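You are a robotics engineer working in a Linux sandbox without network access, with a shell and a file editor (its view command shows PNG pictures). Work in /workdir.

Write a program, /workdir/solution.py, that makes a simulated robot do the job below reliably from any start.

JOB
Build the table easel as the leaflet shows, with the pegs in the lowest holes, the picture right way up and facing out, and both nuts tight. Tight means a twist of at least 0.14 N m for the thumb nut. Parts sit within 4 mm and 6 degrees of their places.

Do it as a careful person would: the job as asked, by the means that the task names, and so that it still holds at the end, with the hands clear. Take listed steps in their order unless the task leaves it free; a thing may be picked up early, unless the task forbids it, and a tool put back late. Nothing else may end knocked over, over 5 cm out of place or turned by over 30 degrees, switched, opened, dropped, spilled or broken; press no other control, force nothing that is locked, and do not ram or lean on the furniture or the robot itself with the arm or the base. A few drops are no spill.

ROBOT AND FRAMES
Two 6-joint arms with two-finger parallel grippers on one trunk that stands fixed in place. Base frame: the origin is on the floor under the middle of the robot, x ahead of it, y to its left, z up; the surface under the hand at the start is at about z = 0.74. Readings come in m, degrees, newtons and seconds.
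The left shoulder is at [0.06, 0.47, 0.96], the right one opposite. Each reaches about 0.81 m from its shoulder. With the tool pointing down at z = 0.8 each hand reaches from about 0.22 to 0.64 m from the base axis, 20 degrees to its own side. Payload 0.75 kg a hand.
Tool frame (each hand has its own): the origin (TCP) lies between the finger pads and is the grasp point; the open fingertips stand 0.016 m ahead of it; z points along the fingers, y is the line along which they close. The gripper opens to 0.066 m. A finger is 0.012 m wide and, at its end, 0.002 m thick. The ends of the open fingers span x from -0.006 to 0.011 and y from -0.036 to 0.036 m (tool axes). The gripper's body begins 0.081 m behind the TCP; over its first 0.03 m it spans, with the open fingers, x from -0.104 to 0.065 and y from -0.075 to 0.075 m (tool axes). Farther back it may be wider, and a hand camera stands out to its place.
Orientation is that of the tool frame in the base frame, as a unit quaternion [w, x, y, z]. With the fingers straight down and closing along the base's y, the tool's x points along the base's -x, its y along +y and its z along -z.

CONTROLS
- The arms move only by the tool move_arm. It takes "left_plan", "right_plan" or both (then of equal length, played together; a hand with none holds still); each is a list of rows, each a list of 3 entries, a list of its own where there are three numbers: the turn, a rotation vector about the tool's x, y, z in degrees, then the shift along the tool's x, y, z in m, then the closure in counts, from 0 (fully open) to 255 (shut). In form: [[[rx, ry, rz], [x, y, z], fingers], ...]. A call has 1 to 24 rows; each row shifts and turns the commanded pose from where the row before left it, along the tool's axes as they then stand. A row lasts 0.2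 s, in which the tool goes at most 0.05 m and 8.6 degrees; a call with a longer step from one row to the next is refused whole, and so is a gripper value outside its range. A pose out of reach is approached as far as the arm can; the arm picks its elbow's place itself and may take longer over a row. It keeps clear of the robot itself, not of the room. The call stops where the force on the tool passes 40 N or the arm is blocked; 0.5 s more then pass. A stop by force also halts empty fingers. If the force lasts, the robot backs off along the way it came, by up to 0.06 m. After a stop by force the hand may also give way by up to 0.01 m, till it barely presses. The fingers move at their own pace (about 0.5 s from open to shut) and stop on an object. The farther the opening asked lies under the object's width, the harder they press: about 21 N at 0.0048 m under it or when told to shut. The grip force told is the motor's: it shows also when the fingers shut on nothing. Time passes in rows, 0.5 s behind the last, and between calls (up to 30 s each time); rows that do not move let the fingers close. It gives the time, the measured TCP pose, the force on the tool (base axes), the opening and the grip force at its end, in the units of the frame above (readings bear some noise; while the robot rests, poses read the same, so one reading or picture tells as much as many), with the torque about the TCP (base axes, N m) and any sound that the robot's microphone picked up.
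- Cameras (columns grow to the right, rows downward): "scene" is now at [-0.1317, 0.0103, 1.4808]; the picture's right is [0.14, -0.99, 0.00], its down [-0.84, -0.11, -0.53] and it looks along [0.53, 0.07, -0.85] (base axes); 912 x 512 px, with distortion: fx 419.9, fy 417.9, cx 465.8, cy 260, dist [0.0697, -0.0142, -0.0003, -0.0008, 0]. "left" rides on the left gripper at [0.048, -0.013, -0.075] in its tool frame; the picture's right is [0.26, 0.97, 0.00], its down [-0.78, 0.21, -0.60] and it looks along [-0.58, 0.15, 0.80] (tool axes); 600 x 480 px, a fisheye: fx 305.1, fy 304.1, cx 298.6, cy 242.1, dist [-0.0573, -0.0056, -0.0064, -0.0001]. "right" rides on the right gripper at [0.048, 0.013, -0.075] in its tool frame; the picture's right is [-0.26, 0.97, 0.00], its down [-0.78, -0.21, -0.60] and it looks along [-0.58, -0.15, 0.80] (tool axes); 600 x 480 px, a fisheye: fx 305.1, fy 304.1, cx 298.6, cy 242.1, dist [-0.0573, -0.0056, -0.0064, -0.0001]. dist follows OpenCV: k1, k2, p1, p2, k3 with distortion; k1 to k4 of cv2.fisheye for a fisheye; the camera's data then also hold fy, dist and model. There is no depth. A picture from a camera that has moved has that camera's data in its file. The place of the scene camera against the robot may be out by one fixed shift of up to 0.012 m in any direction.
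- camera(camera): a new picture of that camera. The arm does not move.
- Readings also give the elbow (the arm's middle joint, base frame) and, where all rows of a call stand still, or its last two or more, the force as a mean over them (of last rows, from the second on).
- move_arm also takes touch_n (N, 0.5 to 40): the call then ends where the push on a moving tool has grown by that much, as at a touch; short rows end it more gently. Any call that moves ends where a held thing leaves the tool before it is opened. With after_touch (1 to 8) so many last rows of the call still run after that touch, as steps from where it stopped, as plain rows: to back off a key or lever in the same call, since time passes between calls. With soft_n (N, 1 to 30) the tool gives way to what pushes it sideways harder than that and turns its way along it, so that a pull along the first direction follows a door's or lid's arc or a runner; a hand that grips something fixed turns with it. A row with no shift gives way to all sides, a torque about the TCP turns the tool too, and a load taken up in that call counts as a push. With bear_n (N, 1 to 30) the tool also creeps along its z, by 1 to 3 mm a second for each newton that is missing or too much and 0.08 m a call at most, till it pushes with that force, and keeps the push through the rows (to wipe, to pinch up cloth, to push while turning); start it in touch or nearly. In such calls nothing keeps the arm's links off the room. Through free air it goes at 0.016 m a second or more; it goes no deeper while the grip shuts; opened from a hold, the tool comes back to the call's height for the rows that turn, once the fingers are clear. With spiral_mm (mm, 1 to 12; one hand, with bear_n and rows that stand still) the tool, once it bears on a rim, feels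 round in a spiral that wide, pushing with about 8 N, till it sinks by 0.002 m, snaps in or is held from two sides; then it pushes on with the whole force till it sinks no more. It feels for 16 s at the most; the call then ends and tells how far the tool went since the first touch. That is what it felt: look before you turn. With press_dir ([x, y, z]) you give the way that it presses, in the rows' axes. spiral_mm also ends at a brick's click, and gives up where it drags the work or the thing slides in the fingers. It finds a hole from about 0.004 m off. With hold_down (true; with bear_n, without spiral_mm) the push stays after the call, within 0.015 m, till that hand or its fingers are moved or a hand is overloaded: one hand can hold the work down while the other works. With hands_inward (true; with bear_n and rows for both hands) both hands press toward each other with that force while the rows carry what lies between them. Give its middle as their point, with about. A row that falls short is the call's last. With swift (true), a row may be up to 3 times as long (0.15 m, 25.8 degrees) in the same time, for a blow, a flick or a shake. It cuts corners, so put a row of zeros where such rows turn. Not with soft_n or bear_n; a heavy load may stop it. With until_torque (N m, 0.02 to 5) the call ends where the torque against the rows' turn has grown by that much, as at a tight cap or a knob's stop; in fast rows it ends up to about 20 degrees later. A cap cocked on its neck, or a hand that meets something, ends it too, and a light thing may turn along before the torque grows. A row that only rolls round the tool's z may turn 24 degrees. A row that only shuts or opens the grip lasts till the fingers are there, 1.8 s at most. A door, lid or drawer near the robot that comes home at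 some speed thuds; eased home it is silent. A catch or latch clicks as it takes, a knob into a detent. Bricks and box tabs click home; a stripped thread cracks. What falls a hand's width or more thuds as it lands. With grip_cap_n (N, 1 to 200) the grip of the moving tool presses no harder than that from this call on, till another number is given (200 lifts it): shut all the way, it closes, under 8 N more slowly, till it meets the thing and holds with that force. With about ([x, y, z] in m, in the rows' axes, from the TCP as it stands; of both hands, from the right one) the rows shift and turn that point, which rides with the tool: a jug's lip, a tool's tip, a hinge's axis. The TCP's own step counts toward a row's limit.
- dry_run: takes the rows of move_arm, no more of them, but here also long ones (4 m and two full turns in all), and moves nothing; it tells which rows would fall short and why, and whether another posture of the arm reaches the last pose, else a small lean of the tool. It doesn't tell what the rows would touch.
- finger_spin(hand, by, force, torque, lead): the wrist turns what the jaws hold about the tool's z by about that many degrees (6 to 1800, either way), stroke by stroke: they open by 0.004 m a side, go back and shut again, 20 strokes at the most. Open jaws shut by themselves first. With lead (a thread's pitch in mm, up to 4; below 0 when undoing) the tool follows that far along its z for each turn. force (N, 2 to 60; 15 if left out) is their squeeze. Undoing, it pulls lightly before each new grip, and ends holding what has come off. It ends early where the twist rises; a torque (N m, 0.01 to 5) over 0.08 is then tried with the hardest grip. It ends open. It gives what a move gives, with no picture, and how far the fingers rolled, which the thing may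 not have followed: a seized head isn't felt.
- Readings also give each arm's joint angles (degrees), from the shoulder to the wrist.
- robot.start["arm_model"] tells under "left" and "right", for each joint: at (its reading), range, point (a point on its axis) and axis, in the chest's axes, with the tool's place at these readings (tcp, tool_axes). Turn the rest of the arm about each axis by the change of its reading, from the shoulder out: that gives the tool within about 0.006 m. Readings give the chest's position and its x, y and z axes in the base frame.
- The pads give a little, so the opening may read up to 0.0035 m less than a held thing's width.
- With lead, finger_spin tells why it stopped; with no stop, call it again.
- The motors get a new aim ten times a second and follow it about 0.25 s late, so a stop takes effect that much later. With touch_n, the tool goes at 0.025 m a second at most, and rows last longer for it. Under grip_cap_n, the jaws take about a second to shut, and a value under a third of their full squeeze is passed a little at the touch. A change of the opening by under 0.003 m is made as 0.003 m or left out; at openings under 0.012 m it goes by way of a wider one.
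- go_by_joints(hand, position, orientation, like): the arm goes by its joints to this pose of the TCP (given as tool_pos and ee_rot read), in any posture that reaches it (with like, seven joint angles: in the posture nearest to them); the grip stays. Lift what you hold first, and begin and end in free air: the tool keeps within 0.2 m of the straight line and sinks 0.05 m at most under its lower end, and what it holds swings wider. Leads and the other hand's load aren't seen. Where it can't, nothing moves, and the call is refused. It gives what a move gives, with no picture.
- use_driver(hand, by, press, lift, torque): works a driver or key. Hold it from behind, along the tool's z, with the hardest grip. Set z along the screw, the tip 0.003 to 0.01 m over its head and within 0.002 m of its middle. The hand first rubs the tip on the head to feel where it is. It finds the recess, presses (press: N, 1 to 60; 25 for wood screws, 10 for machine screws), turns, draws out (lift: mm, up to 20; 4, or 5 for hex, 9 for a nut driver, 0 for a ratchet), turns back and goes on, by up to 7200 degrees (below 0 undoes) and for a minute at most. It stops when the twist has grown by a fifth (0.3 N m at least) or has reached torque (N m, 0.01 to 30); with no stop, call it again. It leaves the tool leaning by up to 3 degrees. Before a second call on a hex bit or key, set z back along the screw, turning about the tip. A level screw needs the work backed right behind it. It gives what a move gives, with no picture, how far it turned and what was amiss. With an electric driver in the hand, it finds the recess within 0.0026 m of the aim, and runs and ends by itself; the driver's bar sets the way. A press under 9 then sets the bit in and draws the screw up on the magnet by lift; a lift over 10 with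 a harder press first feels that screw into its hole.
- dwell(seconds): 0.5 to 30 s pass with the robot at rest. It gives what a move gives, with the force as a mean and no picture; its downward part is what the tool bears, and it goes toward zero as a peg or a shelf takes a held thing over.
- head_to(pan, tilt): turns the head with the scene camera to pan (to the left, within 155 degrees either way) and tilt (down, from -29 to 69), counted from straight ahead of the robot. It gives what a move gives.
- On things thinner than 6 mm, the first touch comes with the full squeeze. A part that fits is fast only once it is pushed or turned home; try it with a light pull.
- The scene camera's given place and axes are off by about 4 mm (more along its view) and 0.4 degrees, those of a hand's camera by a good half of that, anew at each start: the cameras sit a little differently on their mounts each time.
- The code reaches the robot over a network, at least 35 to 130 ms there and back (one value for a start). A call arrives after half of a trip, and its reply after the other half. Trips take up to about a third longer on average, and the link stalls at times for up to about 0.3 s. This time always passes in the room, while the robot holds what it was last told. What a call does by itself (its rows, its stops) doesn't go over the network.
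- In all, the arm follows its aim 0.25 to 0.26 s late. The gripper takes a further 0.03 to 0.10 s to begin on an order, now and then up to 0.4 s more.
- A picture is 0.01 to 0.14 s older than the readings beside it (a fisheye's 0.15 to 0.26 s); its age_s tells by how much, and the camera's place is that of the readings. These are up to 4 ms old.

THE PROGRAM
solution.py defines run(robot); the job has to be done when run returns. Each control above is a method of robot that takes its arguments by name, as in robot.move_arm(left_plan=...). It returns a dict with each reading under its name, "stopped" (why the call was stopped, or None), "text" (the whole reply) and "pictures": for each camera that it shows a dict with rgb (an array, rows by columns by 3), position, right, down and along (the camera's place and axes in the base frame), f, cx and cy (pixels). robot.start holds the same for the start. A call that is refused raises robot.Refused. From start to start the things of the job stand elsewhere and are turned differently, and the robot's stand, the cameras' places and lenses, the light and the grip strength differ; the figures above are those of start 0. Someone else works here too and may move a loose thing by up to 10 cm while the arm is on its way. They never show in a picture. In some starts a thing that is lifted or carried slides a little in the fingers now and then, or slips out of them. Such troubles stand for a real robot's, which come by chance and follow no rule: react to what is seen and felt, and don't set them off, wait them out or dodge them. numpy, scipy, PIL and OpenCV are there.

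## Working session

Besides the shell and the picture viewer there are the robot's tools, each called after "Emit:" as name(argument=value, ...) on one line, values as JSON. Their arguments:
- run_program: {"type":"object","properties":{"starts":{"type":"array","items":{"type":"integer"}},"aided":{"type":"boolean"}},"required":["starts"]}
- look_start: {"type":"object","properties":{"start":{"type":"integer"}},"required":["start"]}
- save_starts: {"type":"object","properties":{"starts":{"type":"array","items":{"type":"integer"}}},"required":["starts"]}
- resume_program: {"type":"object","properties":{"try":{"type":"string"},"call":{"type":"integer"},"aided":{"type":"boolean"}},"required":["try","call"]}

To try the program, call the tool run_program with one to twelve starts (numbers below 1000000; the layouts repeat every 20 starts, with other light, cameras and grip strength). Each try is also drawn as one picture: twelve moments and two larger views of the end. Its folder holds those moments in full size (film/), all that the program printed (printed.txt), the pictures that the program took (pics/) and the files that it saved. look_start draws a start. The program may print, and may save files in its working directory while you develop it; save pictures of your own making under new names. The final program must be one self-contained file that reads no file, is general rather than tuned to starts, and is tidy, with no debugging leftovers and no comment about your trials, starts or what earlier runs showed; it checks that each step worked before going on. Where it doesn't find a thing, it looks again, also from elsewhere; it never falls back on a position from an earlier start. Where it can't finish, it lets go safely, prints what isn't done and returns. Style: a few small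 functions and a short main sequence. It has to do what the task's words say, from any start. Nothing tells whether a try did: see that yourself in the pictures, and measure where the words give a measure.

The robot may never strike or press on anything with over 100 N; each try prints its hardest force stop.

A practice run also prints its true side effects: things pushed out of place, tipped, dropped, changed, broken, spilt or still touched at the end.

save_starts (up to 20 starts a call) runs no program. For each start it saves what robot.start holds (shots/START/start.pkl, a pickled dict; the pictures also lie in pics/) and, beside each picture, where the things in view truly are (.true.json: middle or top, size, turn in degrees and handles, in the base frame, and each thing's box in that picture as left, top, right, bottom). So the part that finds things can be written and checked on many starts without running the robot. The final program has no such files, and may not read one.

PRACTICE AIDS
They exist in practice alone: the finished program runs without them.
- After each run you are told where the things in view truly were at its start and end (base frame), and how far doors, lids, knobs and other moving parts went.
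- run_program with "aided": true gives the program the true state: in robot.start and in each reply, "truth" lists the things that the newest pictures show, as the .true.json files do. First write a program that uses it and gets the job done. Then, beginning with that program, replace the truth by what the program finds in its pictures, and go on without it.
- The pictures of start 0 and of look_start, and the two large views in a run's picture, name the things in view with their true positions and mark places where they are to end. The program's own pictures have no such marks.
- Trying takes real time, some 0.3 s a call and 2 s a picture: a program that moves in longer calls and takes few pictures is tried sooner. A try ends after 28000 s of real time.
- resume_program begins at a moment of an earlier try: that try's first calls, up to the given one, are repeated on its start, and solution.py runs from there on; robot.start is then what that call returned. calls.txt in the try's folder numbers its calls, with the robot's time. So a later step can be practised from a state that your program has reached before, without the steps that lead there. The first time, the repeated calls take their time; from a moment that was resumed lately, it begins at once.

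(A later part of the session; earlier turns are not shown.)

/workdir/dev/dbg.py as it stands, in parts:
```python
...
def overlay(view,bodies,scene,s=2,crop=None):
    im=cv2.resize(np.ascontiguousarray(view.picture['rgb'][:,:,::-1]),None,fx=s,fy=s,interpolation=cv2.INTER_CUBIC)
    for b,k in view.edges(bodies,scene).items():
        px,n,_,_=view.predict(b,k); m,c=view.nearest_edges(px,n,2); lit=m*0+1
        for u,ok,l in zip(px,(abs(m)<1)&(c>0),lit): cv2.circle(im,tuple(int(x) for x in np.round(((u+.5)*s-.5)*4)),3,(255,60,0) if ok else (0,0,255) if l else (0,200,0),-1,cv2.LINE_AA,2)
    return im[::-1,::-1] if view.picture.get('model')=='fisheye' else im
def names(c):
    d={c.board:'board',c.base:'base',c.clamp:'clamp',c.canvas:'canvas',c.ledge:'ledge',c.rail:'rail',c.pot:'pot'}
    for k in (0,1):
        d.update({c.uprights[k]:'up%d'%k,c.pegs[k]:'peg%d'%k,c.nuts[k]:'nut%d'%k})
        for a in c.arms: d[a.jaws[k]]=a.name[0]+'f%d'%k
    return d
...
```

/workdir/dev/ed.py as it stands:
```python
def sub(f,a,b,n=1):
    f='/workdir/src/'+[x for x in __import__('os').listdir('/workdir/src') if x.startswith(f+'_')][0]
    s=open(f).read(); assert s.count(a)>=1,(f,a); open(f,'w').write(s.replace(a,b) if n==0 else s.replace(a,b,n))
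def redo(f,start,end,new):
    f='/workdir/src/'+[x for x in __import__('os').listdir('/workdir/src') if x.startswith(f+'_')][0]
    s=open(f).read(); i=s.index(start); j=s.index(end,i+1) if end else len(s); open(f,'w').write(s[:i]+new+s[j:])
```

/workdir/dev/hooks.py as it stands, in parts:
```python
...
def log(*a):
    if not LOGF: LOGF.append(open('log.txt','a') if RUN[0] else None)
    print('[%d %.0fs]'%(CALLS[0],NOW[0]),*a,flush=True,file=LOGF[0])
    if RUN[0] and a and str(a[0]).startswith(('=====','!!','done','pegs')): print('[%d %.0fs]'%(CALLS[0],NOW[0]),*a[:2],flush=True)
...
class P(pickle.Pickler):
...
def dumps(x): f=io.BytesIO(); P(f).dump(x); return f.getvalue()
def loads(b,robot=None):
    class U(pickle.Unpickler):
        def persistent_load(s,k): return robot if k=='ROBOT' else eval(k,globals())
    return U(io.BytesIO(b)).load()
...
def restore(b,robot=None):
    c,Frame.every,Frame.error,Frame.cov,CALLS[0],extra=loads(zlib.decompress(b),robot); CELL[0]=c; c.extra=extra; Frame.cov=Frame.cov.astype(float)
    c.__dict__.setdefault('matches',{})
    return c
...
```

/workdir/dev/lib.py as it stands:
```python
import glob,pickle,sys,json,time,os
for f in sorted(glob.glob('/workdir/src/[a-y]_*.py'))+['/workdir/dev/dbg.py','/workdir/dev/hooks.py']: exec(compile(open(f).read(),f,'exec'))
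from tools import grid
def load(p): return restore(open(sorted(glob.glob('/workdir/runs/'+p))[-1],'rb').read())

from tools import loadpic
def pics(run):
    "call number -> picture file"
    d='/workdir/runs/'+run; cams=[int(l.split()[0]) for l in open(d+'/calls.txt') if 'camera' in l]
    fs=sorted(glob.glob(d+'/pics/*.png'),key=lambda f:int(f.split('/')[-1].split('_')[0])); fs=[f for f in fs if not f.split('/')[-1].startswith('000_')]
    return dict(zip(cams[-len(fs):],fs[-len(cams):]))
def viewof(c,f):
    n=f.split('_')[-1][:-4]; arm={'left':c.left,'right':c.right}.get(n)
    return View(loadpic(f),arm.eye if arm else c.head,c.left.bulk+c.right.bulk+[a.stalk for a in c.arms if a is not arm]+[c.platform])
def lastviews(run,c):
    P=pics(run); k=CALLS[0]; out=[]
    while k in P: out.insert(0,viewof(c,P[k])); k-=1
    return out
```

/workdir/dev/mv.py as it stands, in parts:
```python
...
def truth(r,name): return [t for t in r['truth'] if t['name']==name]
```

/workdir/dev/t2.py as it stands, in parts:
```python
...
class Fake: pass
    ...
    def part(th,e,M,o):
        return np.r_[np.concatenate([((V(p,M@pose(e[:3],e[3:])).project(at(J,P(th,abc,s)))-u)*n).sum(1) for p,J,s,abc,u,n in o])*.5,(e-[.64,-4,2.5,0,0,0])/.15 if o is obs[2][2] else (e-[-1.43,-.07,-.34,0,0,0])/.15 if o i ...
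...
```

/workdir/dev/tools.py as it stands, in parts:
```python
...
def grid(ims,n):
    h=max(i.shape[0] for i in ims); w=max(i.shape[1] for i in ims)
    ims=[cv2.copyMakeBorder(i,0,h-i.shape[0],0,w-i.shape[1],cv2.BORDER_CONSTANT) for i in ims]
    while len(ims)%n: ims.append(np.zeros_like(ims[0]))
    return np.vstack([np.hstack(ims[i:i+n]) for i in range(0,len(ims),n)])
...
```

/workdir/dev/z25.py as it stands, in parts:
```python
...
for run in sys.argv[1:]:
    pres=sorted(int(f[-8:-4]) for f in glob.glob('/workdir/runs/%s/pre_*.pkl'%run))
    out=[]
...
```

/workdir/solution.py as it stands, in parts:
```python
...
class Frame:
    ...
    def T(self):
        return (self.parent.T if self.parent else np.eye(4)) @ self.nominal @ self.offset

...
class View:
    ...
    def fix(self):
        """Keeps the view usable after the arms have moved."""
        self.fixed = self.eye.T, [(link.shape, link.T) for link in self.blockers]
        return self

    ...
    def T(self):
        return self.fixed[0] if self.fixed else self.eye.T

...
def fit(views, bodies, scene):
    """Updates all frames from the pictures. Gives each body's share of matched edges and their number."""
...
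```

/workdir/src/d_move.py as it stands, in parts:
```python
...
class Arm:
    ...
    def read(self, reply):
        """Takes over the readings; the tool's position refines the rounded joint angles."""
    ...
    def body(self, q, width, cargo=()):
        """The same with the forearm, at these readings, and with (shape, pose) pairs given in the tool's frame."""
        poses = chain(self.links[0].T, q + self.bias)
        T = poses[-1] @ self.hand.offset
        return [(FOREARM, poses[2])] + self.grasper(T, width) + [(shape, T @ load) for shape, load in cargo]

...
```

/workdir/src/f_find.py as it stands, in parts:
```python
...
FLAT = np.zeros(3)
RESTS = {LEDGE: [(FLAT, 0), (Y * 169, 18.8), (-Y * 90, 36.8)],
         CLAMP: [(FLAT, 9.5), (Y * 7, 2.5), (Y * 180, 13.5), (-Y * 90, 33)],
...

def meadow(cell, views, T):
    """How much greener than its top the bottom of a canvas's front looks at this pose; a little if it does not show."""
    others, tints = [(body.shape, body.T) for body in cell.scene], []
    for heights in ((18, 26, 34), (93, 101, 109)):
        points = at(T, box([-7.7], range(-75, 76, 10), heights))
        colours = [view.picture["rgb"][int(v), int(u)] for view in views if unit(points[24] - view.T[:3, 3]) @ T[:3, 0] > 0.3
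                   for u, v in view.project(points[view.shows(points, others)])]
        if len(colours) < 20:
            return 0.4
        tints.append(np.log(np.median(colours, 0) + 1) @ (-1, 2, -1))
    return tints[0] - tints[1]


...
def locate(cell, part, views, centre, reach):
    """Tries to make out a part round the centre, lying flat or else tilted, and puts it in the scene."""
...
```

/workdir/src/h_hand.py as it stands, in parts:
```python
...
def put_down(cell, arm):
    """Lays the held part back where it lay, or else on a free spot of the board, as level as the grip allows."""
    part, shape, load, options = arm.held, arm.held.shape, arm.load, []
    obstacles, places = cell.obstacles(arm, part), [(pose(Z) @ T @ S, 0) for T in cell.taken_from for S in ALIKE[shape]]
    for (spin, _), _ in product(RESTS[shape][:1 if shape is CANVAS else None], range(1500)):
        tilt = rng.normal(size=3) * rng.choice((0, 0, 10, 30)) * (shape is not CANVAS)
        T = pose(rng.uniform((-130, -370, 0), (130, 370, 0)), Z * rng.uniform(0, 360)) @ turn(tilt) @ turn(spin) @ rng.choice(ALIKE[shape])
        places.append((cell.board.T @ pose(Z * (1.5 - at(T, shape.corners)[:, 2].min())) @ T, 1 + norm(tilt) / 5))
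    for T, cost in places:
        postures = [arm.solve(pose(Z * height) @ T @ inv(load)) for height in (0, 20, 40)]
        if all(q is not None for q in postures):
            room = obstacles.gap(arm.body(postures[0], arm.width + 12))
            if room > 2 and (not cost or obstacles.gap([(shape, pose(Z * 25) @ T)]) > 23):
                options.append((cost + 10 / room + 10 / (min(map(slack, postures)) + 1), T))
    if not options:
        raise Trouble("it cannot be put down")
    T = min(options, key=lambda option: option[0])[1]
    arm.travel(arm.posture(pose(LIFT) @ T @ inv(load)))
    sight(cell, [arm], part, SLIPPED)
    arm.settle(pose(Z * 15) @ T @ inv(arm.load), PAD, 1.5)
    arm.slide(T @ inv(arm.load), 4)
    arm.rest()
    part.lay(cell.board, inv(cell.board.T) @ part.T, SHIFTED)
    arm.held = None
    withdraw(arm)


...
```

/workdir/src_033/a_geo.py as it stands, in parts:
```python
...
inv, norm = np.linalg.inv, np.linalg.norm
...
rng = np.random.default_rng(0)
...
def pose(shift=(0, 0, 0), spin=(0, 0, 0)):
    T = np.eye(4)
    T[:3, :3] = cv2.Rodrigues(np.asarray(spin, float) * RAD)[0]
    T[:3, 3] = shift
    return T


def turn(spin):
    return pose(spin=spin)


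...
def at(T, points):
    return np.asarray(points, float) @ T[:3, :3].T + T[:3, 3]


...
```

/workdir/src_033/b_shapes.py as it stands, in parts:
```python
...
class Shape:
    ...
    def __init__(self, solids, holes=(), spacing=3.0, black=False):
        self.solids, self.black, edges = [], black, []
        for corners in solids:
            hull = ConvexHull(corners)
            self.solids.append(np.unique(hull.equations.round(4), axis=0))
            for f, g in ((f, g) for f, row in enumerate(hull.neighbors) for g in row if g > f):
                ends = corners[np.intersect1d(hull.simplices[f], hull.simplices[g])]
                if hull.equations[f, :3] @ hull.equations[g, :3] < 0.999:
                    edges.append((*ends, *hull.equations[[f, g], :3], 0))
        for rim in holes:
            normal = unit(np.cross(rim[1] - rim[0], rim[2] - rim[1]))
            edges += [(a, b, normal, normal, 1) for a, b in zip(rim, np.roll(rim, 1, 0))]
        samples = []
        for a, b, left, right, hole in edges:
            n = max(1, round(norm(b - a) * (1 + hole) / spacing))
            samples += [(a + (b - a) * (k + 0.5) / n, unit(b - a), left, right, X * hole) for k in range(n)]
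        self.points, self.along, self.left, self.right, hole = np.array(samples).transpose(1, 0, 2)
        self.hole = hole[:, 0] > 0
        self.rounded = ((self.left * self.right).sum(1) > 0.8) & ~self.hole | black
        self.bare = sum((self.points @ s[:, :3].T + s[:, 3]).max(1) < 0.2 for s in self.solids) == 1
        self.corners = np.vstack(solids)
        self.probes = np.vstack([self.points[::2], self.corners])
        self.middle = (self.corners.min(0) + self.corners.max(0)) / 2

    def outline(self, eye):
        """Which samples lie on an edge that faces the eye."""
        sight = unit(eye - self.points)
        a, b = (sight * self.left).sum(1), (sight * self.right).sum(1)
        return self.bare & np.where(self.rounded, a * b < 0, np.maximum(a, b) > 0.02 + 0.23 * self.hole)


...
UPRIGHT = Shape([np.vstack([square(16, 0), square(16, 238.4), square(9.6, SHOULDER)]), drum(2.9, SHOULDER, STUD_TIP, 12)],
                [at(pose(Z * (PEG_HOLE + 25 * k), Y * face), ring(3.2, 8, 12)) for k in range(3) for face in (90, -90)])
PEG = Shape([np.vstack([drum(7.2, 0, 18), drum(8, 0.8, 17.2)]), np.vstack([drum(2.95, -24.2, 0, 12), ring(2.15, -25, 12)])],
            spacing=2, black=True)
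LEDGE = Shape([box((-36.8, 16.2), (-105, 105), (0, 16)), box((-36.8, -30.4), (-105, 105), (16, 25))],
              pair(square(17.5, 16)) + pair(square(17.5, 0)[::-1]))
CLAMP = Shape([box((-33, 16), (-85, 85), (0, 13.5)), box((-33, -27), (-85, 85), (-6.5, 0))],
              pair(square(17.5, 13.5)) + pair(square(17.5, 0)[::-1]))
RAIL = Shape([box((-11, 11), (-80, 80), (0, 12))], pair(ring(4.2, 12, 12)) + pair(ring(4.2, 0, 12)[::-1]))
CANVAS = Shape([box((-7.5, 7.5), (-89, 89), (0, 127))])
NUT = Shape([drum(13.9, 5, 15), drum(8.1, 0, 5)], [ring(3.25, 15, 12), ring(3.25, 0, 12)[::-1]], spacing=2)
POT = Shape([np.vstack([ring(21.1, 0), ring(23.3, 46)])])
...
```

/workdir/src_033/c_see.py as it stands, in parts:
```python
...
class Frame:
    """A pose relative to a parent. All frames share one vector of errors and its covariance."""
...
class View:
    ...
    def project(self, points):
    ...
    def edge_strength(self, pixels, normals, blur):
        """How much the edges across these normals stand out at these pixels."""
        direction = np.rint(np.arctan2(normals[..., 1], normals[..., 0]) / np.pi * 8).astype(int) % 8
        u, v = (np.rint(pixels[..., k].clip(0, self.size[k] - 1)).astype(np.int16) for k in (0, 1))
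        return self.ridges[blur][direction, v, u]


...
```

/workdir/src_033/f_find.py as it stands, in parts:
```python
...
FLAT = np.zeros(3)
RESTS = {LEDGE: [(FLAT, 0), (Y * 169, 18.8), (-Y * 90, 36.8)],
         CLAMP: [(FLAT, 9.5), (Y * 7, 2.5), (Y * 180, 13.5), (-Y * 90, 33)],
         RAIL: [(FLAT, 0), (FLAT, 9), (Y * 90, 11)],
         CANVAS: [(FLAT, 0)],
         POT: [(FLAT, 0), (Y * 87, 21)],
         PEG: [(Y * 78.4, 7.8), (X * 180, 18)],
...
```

```bash
cd /workdir/dev; export OMP_NUM_THREADS=1; cat > z44.py <<'E'
# build the bench of drop cases: for each, views of the first seeks + state + truth
from lib import *
import re
cases=[]
for d in sorted(glob.glob('/workdir/runs/03[0-9]_start*')):
    if not os.path.exists(d+'/log.txt'): continue
    L=open(d+'/log.txt').read().split('\n')
    for i,l in enumerate(L):
        if '===== drop' in l or 'left the tool' in l and 'TROUBLE' in l:
            nxt=[x for x in L[i+1:i+400] if 'locate' in x][:1]
            print(d.split('/')[-1],l[:70],'|',nxt[0][:40] if nxt else None, os.path.exists(d+'/truth.pkl') and os.path.getsize(d+'/truth.pkl'), len(glob.glob(d+'/pre_*')))
E
python z44.py; df -h /workdir | tail -1; python - <<'E'
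import pickle
t=pickle.load(open('/workdir/runs/039_start42/truth.pkl','rb')); print(t[-1][3][0]); print(t[-1][3][2])
E
```

```text
030_start11 [450 734s] TROUBLE the right arm fell short: stopped in row 5 (right h | [467 768s] locate ledge 0.66 [-199.56  1 350445 114
030_start19 [1096 1903s] TROUBLE the right arm fell short: stopped in row 3 (right | None 1034943 297
030_start19 [1177 2031s] TROUBLE the right arm fell short: stopped in row 3 (right | None 1034943 297
030_start19 [1259 2158s] TROUBLE the right arm fell short: stopped in row 1 (right | None 1034943 297
030_start4 [138 279s] TROUBLE the left arm fell short: stopped in row 9 (left han | [155 307s] locate up0 0.87 [ 123.95  167 276694 90
031_start22 [262 464s] TROUBLE the left arm fell short: stopped in row 12 (left ha | [278 493s] locate up1 0.66 [ 117.9   126 732495 223
031_start25 [863 1472s] TROUBLE the left arm fell short: stopped in row 9 (left ha | [878 1495s] locate nut0 0.83 [-52.95 251 708221 232
031_start28 [481 891s] TROUBLE the right arm fell short: stopped in row 9 (right h | None 641531 188
031_start34 [611 1011s] TROUBLE the right arm fell short: stopped in row 5 (right  | [626 1036s] locate clamp 0.82 [  24.29 - 431667 110
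032_start26 [1276 1967s] TROUBLE the left arm fell short: stopped in row 6 (left h | [1293 2000s] locate nut1 0.85 [-33.68 26 675382 211
032_start30 [976 1498s] TROUBLE the right arm fell short: stopped in row 2 (right  | None 589883 181
032_start38 [293 556s] TROUBLE the left arm fell short: stopped in row 10 (left ha | None 791994 245
034_start30 [487 790s] ===== drop [ 211.09 -227.42  141.22    6.77    0.32  -13.84 | [506 819s] locate canvas 0.76 [ 228.22 - 81886 14
035_start30 [487 790s] ===== drop [ 210.77 -227.77  140.43    6.44    0.28  -13.69 | [506 819s] locate canvas 0.77 [ 239.92 - 83885 18
036_start30 [487 790s] ===== drop [ 212.21 -228.01  142.3     6.48    0.1   -14.01 | [509 834s] locate canvas 0.81 [ 221.68 - 39993 11
037_start30 [487 790s] ===== drop [ 161.22 -251.82   71.61    1.43   -0.24   -5.01 | [505 814s] locate canvas 0.66 [ 242.11 - 57384 16
038_start30 [487 791s] ===== drop [ 256.49 -191.52  255.53   16.77    2.85  -23.2  | [506 820s] locate canvas 0.87 [ 311.97 - 55007 15
039_start41 [94 226s] ===== drop pot [ 79.7  325.1   65.53   0.37  13.66 -27.59] 1 | [113 254s] locate pot 0.7 [ 91.4  323.74 457343 145
039_start41 [180 358s] ===== drop up0 [ 75.95 123.48  86.84  -1.96 -64.52  50.12]  | [201 390s] locate up0 0.73 [140.74 215.0 457343 145
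039_start42 [146 301s] ===== drop up0 [148.54 143.18 126.34 -12.92 -94.6   -9.36]  | [166 333s] locate up0 0.86 [ 157.13  153 281417 87
039_start42 [268 496s] ===== drop up1 [112.16  71.13  94.18 -87.82  19.27  71.89]  | [288 525s] locate up1 0.66 [161.12 101.2 281417 87
039_start43 [178 360s] ===== drop up0 [ 81.25   6.64 266.72 -35.52 -86.39   8.92]  | [198 392s] locate up0 0.66 [-197.82  -85 422587 120
039_start44 [138 287s] ===== drop up0 [  32.1    88.94  144.93  100.43   -9.86 -13 | [156 312s] locate up0 0.66 [  84.96  263 683567 176
039_start45 [125 281s] ===== drop pot [ 83.67 328.05  91.75 -29.57   7.63  -3.47]  | [145 317s] locate pot 0.78 [ 93.48 348.7 312568 101
039_start45 [306 559s] ===== drop up1 [ 171.68   73.93  295.13 -128.15   19.65   5 | [326 592s] locate up1 0.66 [105.44 137.8 312568 101
039_start47 [169 338s] ===== drop up0 [121.43 167.81  71.29  -4.63 -86.5    3.84]  | [324 578s] locate up1 0.66 [-128.82  141 327810 110
039_start47 [303 546s] ===== drop up1 [ 81.87  75.98 116.71 -99.27  24.21  80.33]  | [324 578s] locate up1 0.66 [-128.82  141 327810 110
039_start50 [136 285s] ===== drop up0 [ 163.93   76.25  125.64 -126.07   14.83  10 | [154 312s] locate up0 0.76 [-125.89  214 1061493 292
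039_start50 [1299 2136s] ===== drop peg1 [-38.34 295.3   32.12  56.17 -63.13 -61.5 | [1320 2176s] locate peg1 0.7 [ -38.31  2 1061493 292
039_start50 [1425 2336s] ===== drop ledge [ -83.13 -215.87   85.39    1.76   -2.29 | [1444 2366s] locate ledge 0.94 [ -85.66  1061493 292
039_start50 [1564 2592s] ===== drop canvas [ 190.55 -166.92  281.21   15.7    -1.5 | [1585 2630s] locate canvas 0.66 [ 100.52 1061493 292
039_start52 [102 242s] ===== drop pot [119.67 255.42 110.09  -5.87  -7.36  45.83]  | [122 274s] locate pot 0.76 [121.79 255.7 593305 165
039_start52 [197 400s] ===== drop up0 [113.63 175.18  95.31   0.31 -88.14   8.79]  | [219 438s] locate up0 0.93 [ 114.61  164 593305 165
039_start52 [320 612s] ===== drop up1 [ 123.55  154.04   69.69 -100.55   11.95   9 | [340 641s] locate up1 0.84 [ 122.77  150 593305 165
039_start52 [423 781s] ===== drop peg0 [-12.35 282.82  45.44  21.51 -94.94 -44.13] | [458 854s] locate peg0 0.58 [-98.24 392. 593305 165
039_start52 [759 1335s] ===== drop ledge [-112.52 -214.92   46.61   -4.49   -2.88  | [794 1401s] locate ledge 0.91 [-109.97 - 593305 165
039_start52 [914 1630s] ===== drop canvas [ 143.76 -307.26  151.56    0.47    4.71 | [934 1664s] locate canvas 0.75 [ 176.16  593305 165
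039_start52 [948 1698s] TROUBLE the right arm fell short: stopped in row 1 (right  | [1004 1780s] locate canvas 0.79 [ 206.8  593305 165
039_start52 [986 1751s] TROUBLE the right arm fell short: stopped in row 3 (right  | [1004 1780s] locate canvas 0.79 [ 206.8  593305 165
039_start52 [1023 1822s] TROUBLE the right arm fell short: stopped in row 3 (right | [1040 1857s] locate canvas 0.83 [ 229.31 593305 165
039_start52 [1063 1902s] TROUBLE the left arm fell short: stopped in row 1 (right  | [1081 1941s] locate canvas 0.83 [ 250.85 593305 165
/dev/vda        252G   14G   68G  17% /
{'name': 'easel upright', 'centre': [0.4, -0.11, 0.897], 'size': [0.016, 0.016, 0.272], 'yaw': -90.0, 'tilt': 9, 'foot_top_z': [0.762, 1.033]}
{'name': 'easel upright', 'centre': [0.391, 0.144, 0.773], 'size': [0.016, 0.016, 0.272], 'yaw': -155.0, 'tilt': 99, 'foot_top_z': [0.744, 0.802]}
```

```bash
cd /workdir/dev; python - <<'E'
import cv2
from tools import grid
ims=[]
for s,ks in ((41,(196,)),(42,(287,)),(43,(198,)),(44,(157,)),(45,(325,)),(47,(323,)),(50,(150,)),(50,(1585,)),(52,(930,))):
    import glob
    fs=sorted(glob.glob('/workdir/runs/039_start%d/look_*.jpg'%s)); f=min(fs,key=lambda f:abs(int(f[-8:-4])-ks[0]))
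    im=cv2.imread(f)[:,:900]; im=cv2.resize(im,None,fx=.68,fy=.68,interpolation=cv2.INTER_AREA); cv2.putText(im,'%d %s'%(s,f[-8:-4]),(4,20),0,.7,(0,255,0),2); ims.append(im)
cv2.imwrite('/workdir/v/a.png',grid(ims,3))
E
```

```text
(no output)
```

View /workdir/v/a.png

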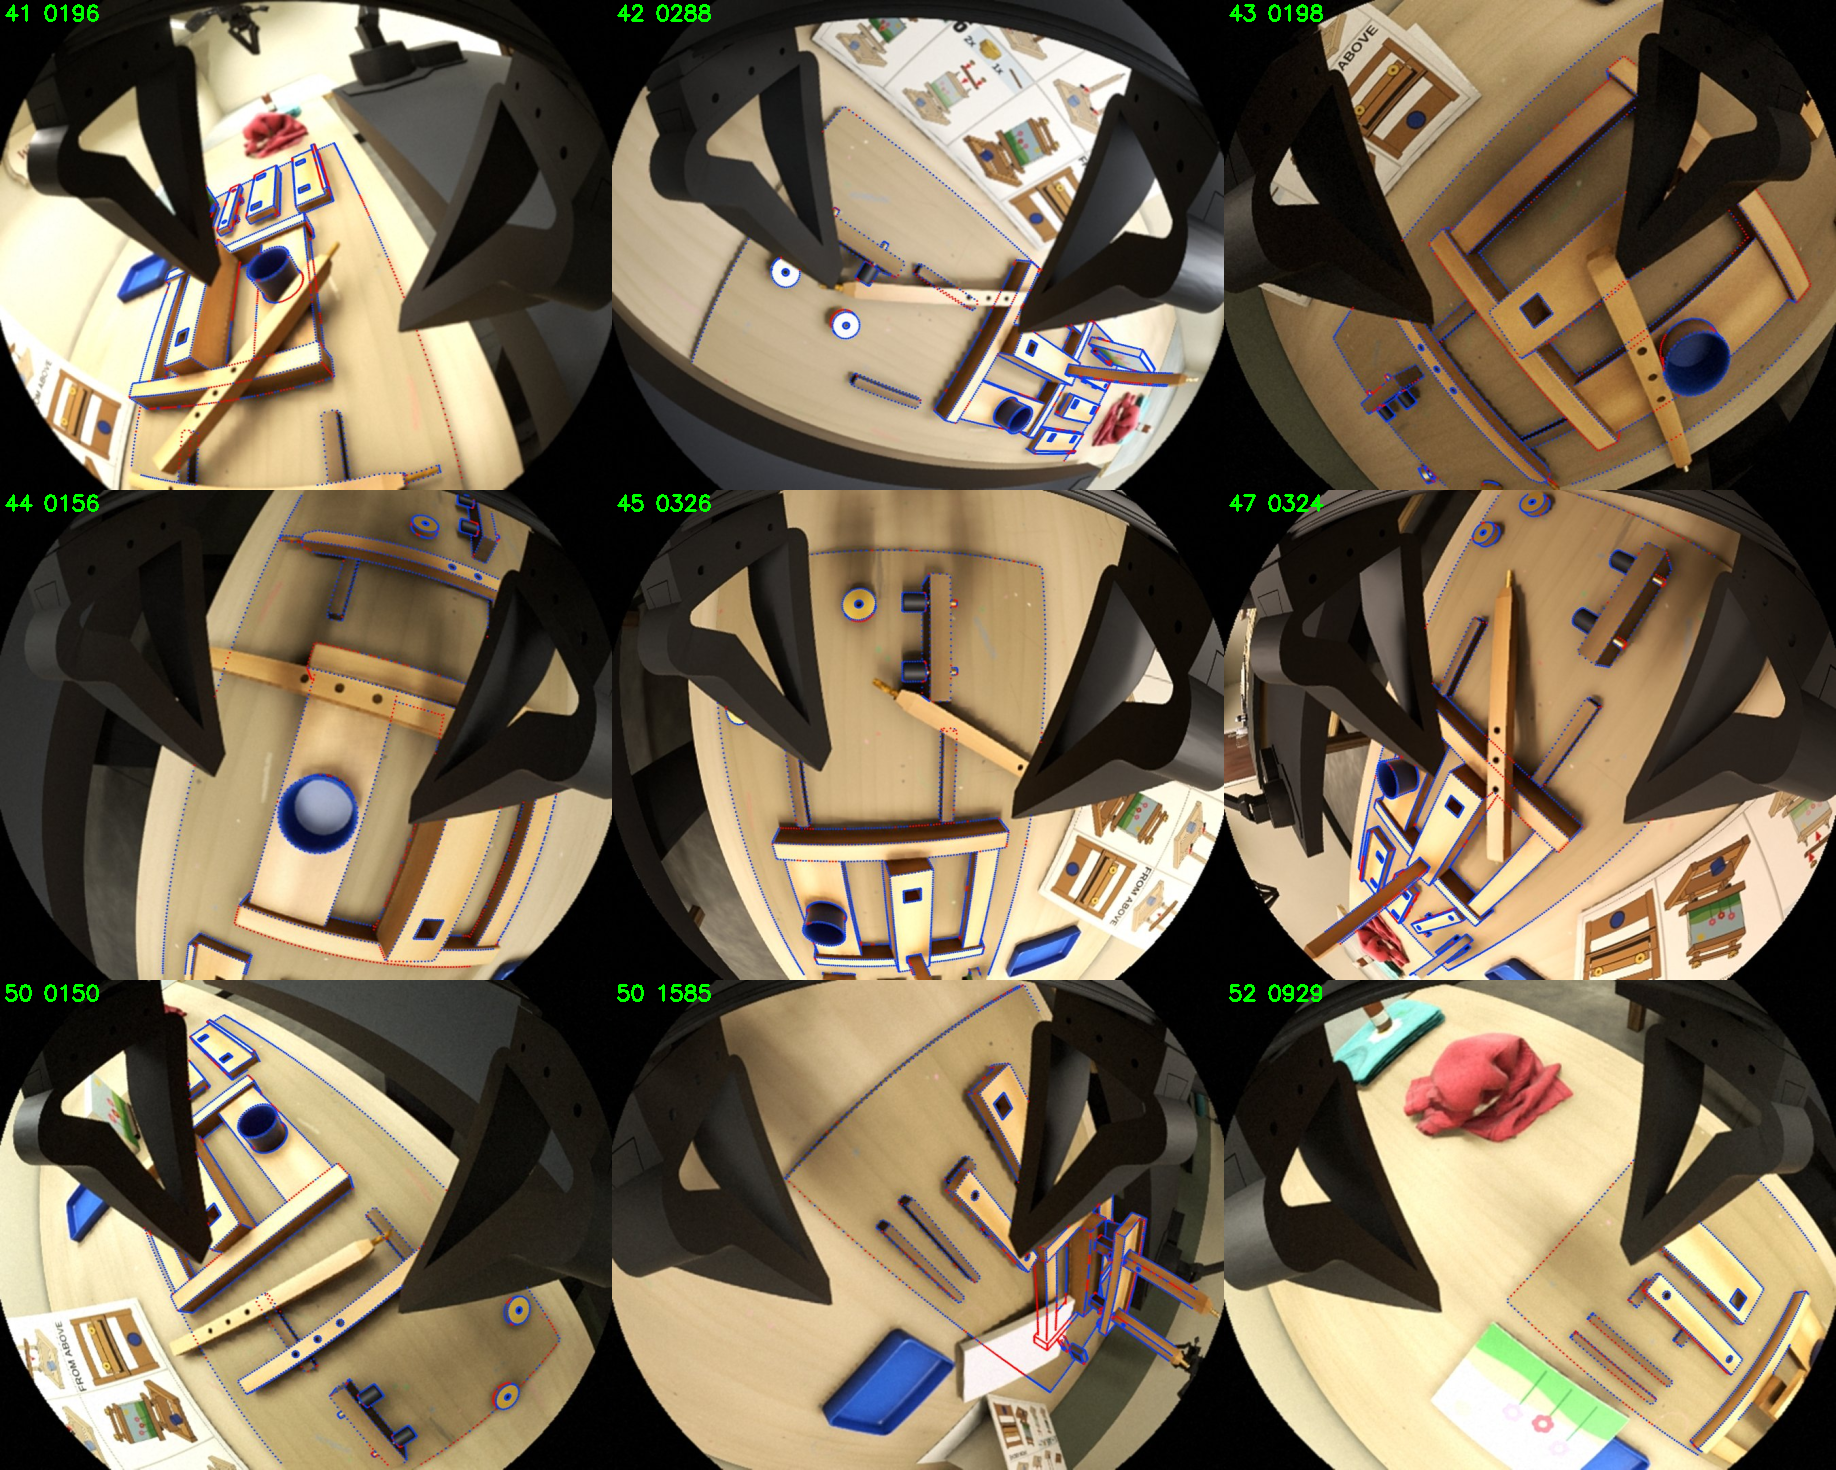

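```bash
cd /workdir/dev; export OMP_NUM_THREADS=1; mkdir -p bench; cat > z45.py <<'E'
# bench builder: fixed views of seeks
from lib import *
CASES=[('030_start11',450,'ledge'),('030_start4',138,'up0'),('031_start22',262,'up1'),('031_start25',863,'nut0'),('031_start34',611,'clamp'),('032_start26',1276,'nut1'),
('034_start30',487,'canvas'),('037_start30',487,'canvas'),('038_start30',487,'canvas'),
('039_start41',94,'pot'),('039_start41',180,'up0'),('039_start42',146,'up0'),('039_start42',268,'up1'),('039_start43',178,'up0'),('039_start44',138,'up0'),('039_start45',125,'pot'),('039_start45',306,'up1'),
('039_start47',303,'up1'),('039_start50',136,'up0'),('039_start50',1299,'peg1'),('039_start50',1425,'ledge'),('039_start50',1564,'canvas'),('039_start52',102,'pot'),('039_start52',197,'up0'),('039_start52',320,'up1'),
('039_start52',423,'peg0'),('039_start52',759,'ledge'),('039_start52',914,'canvas'),('039_start52',986,'canvas')]
KIND={'up':'upright','le':'ledge','nu':'nut','cl':'bar','ca':'canvas','po':'pot','pe':'peg','ra':'rail'}
for run,k0,name in CASES:
    d='/workdir/runs/'+run; P=pics(run); T=pickle.load(open(d+'/truth.pkl','rb')); out=[]
    for f in sorted(glob.glob(d+'/pre_*.pkl')):
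        k=int(f[-8:-4])
        if k<k0: continue
        c=restore(open(f,'rb').read()); part={v:b for b,v in names(c).items()}[name]; arms,groups=c.extra
        if groups or part in c.scene or len(arms)>1:
            if out: break
            continue
        k+=1 if k+1 in P else 487 if False else 1
        if k not in P: print('no pic',run,k); break
        v=viewof(c,P[k]); fit([v],c.scene,c.scene); v.fix()
        out.append((P[k],dumps(v.fixed),zlib.compress(dumps((c,Frame.every,Frame.error,Frame.cov,k,None)),1)))
        if len(out)==1: centre=at(inv(c.board.T)@part.T,part.shape.middle); k1=k
        if len(out)==6: break
    if not out: print('none',run,name); continue
    tr=[t for call,_,cam,ts in T if k1-6<=call<=k for t in ts if t['name'].split()[-1]==KIND[name[:2]]]
    cs={tuple(at(inv(c.board.T),np.array(t['centre'])*1000).round().astype(int).tolist())+(t.get('tilt'),t.get('yaw')) for t in tr}
    print(run,name,len(out),centre.round(),cs)
    pickle.dump((run,name,out,centre,[np.array(t['centre'])*1000 for t in tr]),open('bench/%s_%s_%d.pkl'%(run.replace('start',''),name,k0),'wb'))
E
python z45.py
```

```text
030_start11 ledge 6 [-164.   29.  261.] {(-257, -240, -738, 0, -16.0)}
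030_start4 up0 2 [-13. 166.  51.] {(-12, 220, 19, 90, -90.0), (-13, 171, 19, 90, -89.0)}
031_start22 up1 2 [ 33. 245. 147.] {(60, -54, 147, 9, -90.0), (34, 240, 16, 95, 0.0)}
031_start25 nut0 2 [-67. 218.  59.] {(-51, 251, 4, 0, -170.0), (-126, 261, 4, 0, 100.0)}
031_start34 clamp 2 [  53. -231.  127.] {(10, -263, 14, 20, -96.0)}
032_start26 nut1 2 [ -2. 233.  92.] {(60, -40, 281, 8, 49.0), (-33, 259, 7, 0, -26.0)}
034_start30 canvas 2 [ 214. -234.  212.] {(288, -285, 14, 92, -104.0)}
037_start30 canvas 3 [ 164. -253.  140.] {(225, -255, 17, 88, -81.0)}
038_start30 canvas 2 [ 257. -210.  326.] {(371, -233, 12, 103, -89.0)}
039_start41 pot 2 [ 85. 322.  90.] {(95, 330, 22, 0, -178.0)}
039_start41 up0 2 [-31.  69. 153.] {(-8, 221, 19, 90, -90.0), (-27, 100, 37, 90, -41.0)}
039_start42 up0 2 [ 18. 175. 116.] {(-13, 216, 20, 90, -90.0), (21, 175, 20, 90, -99.0)}
039_start42 up1 6 [ 41. 183. 114.] {(58, -59, 148, 9, -90.0), (49, 195, 24, 99, -155.0)}
039_start43 up0 6 [-50.  44. 264.] {(-11, 211, 20, 90, -90.0), (-103, 65, 31, 107, 75.0)}
039_start44 up0 3 [-99.  81. 186.] {(-101, 79, 26, 106, -95.0), (-14, 212, 19, 90, -90.0)}
039_start45 pot 2 [ 86. 338. 113.] {(90, 342, 21, 0, 122.0)}
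039_start45 up1 6 [ 92. 163. 229.] {(31, -40, 146, 9, -90.0), (106, 204, 12, 84, -121.0)}
039_start47 up1 6 [ -4. 181. 118.] {(2, 185, 26, 100, -143.0), (34, -34, 147, 9, -90.0)}
039_start50 up0 2 [ 38. 120. 103.] {(-13, 221, 21, 90, -90.0), (53, 164, 22, 85, 81.0)}
039_start50 peg1 2 [-34. 293.  32.] {(-39, 299, 9, 90, -88.0), (-52, -67, 82, 84, -101.0)}
039_start50 ledge 2 [ -94. -216.  102.] {(-96, -211, 13, 0, -71.0)}
039_start50 canvas 6 [ 187. -183.  346.] {(138, -24, 23, 92, 147.0)}
039_start52 pot 2 [117. 254. 135.] {(123, 259, 22, 0, 2.0)}
039_start52 up0 2 [-22. 162. 100.] {(-10, 219, 19, 90, -90.0), (-21, 168, 19, 90, -90.0)}
039_start52 up1 2 [ 16. 236.  78.] {(20, 242, 21, 88, -130.0), (61, -56, 147, 9, -90.0)}
039_start52 peg0 3 [-10. 283.  46.] {(41, 347, 27, 94, -90.0), (5, 285, 7, 90, -48.0)}
039_start52 ledge 2 [-120. -216.   63.] {(-121, -212, 11, 0, -66.0)}
039_start52 canvas 2 [ 148. -309.  218.] {(235, -296, 12, 89, -83.0)}
039_start52 canvas 2 [ 235. -306.  -12.] {(265, -310, 11, 92, -104.0)}
```

```bash
cd /workdir; rm -rf src_ctx13; cp -r src src_ctx13; cd dev; export OMP_NUM_THREADS=1; cat > z46.py <<'E'
# run locate on the bench: z46.py PATTERN [show]
from lib import *
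import lib
log=lambda *a:0
ims=[]
for f in sorted(f for p in sys.argv[1].split(',') for f in glob.glob('bench/*%s*.pkl'%p)):
    run,name,out,centre,truth=pickle.load(open(f,'rb')); views=[]; res=[]; t0=time.process_time()
    for pic,fixed,state in out:
        c=restore(state); part={v:b for b,v in names(c).items()}[name]
        v=viewof(c,pic); v.fixed=loads(fixed); views.append(v)
        if len(views)<2: continue
        LAST=[]; log=lambda *a:LAST.append(a)
        ok=locate(c,part,views[-3:],centre,140)
        sc=[a[2] for a in LAST if a[0]=='locate'][-1]
        m=at(part.T,part.shape.middle); e=min([t-m for t in truth],key=norm)
        res.append('%s %.2f %s'%('FOUND' if ok else '-',sc,e.round() if ok else ''))
        if ok:
            if len(sys.argv)>2:
                for v in views[-2:]:
                    im=overlay(v,[part],c.scene,1.5); im=cv2.resize(im,None,fx=.68,fy=.68,interpolation=cv2.INTER_AREA); cv2.putText(im,f[6:-4],(4,20),0,.7,(0,255,0),2); ims.append(im)
            break
    print(f[6:-4],'%.0fs'%((time.process_time()-t0)/len(res)),' | '.join(res),flush=True)
if ims: cv2.imwrite('/workdir/v/a.png',grid(ims,3))
E
python - <<'E'
from ed import *
sub('b',"self.solids, self.black, edges = [], black, []","self.pieces, self.solids, self.black, edges = solids, [], black, []")
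redo('f',"RESTS = {","def meadow",'''RESTS = {LEDGE: (FLAT, Y * 169, -Y * 90), CLAMP: (Y * 7, Y * 180, -Y * 90), RAIL: (FLAT, Y * 90), CANVAS: (FLAT, Y * 90),
         POT: (FLAT, Y * 87), PEG: (Y * 78.4, X * 180), NUT: (FLAT, X * 180, Y * 90), UPRIGHT: (Y * 90, np.full(3, 69.28))}


def relief(cell):
    """A map of the heights on which a thing may lie, in squares of 2 mm round the board's middle."""
    heights = np.full((1000, 1000), -9, np.float32)
    pieces = [at(inv(cell.board.T) @ body.T, piece) for body in cell.scene for piece in body.shape.pieces]
    for piece in sorted(pieces, key=lambda piece: piece[:, 2].max()):
        if piece[:, 2].max() < 60:
            cv2.fillConvexPoly(heights, cv2.convexHull(np.int32(piece[:, 1::-1] / 2 + 500.5)), piece[:, 2].max())
    return heights


def resting(heights, points, yaw, spots):
    """The poses in which these points, turned by yaw, lie on the relief with their origin lowest over each spot."""
    u, v = np.int32((at(turn(Z * yaw), points)[:, :2] + spots[:, None]) / 2 + 500.5).clip(0, 999).transpose(2, 0, 1)
    needs, slopes, each = np.float32(heights[u, v] - points[:, 2]), np.zeros((len(spots), 2), np.float32), np.arange(len(spots))
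    for step in 0.16 / 2 ** np.arange(5):
        options = slopes[:, None] + np.float32(list(product((0, step, -step), repeat=2)))
        levels = (needs[:, None] - options @ np.float32(points[:, :2].T)).max(2)
        slopes = options[each, levels.argmin(1)]
    poses = np.tile(np.eye(4), (len(spots), 1, 1))
    poses[:, :3, :3] = turn(Z * yaw)[:3, :3] @ Rotation.from_rotvec(np.arctan(slopes) @ [-Y, X]).as_matrix()
    poses[:, :3, 3] = np.c_[spots, levels.min(1)]
    return poses


def guesses(cell, shape, views, centre, reach):
    """Resting poses round the centre (in the board's frame), the likeliest first."""
    board, heights, found, length = cell.board.T, relief(cell), [], np.ptp(shape.corners, axis=0).max()
    steps, blur = np.arange(-reach, reach + 1, 5 if length < 100 else 7), 2 if length < 100 else 3.5
    spots = np.array(list(product(steps, steps))) + centre[:2]
    for spin in RESTS[shape]:
        rest, round_ = turn(spin) @ pose(-shape.middle), shape in (POT, NUT, PEG) and not spin[1]
        points = at(rest, shape.probes)
        lowest = points[rng.permutation(np.argsort(points[:, 2])[:len(points) // 2])[:60]]
        for yaw in [0] if round_ else np.arange(0, 360, min(20, 800 / length)):
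            poses, score = resting(heights, lowest, yaw, spots) @ rest, 0
            for view in views:
                k = np.flatnonzero(shape.outline(at(inv(board @ pose((*centre[:2], 0), Z * yaw) @ rest), view.T[:3, 3])))
                k = k[np.linspace(0, len(k) - 1, 40).astype(int)]
                pixels, ahead = (view.project(np.c_[p, np.ones(40)] @ (board @ poses)[:, :3].transpose(0, 2, 1))
                                 for p in (shape.points[k], shape.points[k] + shape.along[k]))
                score += view.edge_strength(pixels, (ahead - pixels)[..., ::-1] * (1, -1), blur).mean(1)
            found += [(score[k], poses[k]) for k in np.argsort(-score)[:40 if round_ else 3]]
    return [T for _, T in sorted(found, key=lambda f: -f[0])]


''')
sub('h',"for (spin, _), _ in product(RESTS","for spin, _ in product(RESTS")
E
(python z46.py 039_4 > o1.txt 2>&1 &  python z46.py 030,031,032,034,037,038,039_5 > o2.txt 2>&1; wait); cat o1.txt o2.txt
```

```text
[113 0s] locate pot 0.7 [ 91.4  323.75   0.06  -1.18   0.66   1.17]
Traceback (most recent call last):
  File "/workdir/dev/z46.py", line 14, in <module>
    sc=[a[2] for a in LAST if a[0]=='locate'][-1]
       ~~~~~~~~~~~~~~~~~~~~~~~~~~~~~~~~~~~~~~^^^^
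IndexError: list index out of range
[467 0s] locate ledge 0.66 [-232.04  -82.38   27.8   124.84   -5.19  124.84]
Traceback (most recent call last):
  File "/workdir/dev/z46.py", line 14, in <module>
    sc=[a[2] for a in LAST if a[0]=='locate'][-1]
       ~~~~~~~~~~~~~~~~~~~~~~~~~~~~~~~~~~~~~~^^^^
IndexError: list index out of range
```

```bash
cd /workdir/dev; export OMP_NUM_THREADS=1; sed -i 's/LAST=\[\]; log=lambda/LAST=[]; lib.log=lambda/' z46.py; (python z46.py 039_4 > o1.txt 2>&1 &  python z46.py 030,031,032,034,037,038,039_5 > o2.txt 2>&1; wait); cat o1.txt o2.txt
```

```text
039_41_pot_94 4s FOUND 0.70 [ 3.  6. -1.]
039_41_up0_180 11s FOUND 0.78 [ 2.  7. -1.]
039_42_up0_146 11s FOUND 0.86 [-2.  1. -0.]
039_42_up1_268 11s FOUND 0.84 [  5. -13.   1.]
039_43_up0_178 11s FOUND 0.80 [-2. -3.  0.]
039_44_up0_138 11s FOUND 0.79 [-3. -1. -1.]
039_45_pot_125 4s FOUND 0.79 [-4. -7. -2.]
039_45_up1_306 13s - 0.66  | - 0.66  | - 0.66  | - 0.66  | - 0.66 
039_47_up1_303 11s FOUND 0.89 [ 0. -2. -1.]
030_11_ledge_450 15s - 0.66  | - 0.66  | - 0.66  | - 0.66  | - 0.66 
030_4_up0_138 11s FOUND 0.87 [-1.  6. -1.]
031_22_up1_262 12s FOUND 0.72 [-0.  6. -1.]
031_25_nut0_863 4s FOUND 0.83 [ 2. -0. -3.]
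031_34_clamp_611 11s FOUND 0.83 [-7. -3.  0.]
032_26_nut1_1276 3s FOUND 0.85 [ 1. -4. -1.]
034_30_canvas_487 8s - 0.66 
037_30_canvas_487 9s - 0.66  | - 0.66 
038_30_canvas_487 8s - 0.66 
039_50_canvas_1564 10s - 0.66  | - 0.66  | - 0.66  | - 0.66  | - 0.66 
039_50_ledge_1425 11s FOUND 0.94 [-0.  6.  1.]
039_50_peg1_1299 3s FOUND 0.73 [-4.  5. -0.]
039_50_up0_136 11s FOUND 0.75 [-31.   6.  -1.]
039_52_canvas_914 9s - 0.66 
039_52_canvas_986 8s - 0.66 
039_52_ledge_759 13s FOUND 0.91 [-2.  6. -1.]
039_52_peg0_423 3s FOUND 0.61 [2. 3. 2.]
039_52_pot_102 3s FOUND 0.74 [ 1.  3. -1.]
039_52_up0_197 11s FOUND 0.73 [-11.   4.  -1.]
039_52_up1_320 10s FOUND 0.83 [ 1.  3. -1.]
```

```bash
cd /workdir/dev; export OMP_NUM_THREADS=1; cat > z47.py <<'E'
from lib import *
ims=[]
for f in sorted(f for p in sys.argv[1].split(',') for f in glob.glob('bench/*%s*.pkl'%p)):
    run,name,out,centre,truth=pickle.load(open(f,'rb'))
    for pic,fixed,state in out[:int(sys.argv[2])]:
        c=restore(state); v=viewof(c,pic); v.fixed=loads(fixed)
        im=overlay(v,c.scene,c.scene,1.5); im=cv2.resize(im,None,fx=.68,fy=.68,interpolation=cv2.INTER_AREA); cv2.putText(im,f[6:-4],(4,20),0,.7,(0,255,0),2); ims.append(im)
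cv2.imwrite('/workdir/v/a.png',grid(ims,3))
E
python z47.py 45_up1,50_canvas,37_30 3
```

```text
(no output)
```

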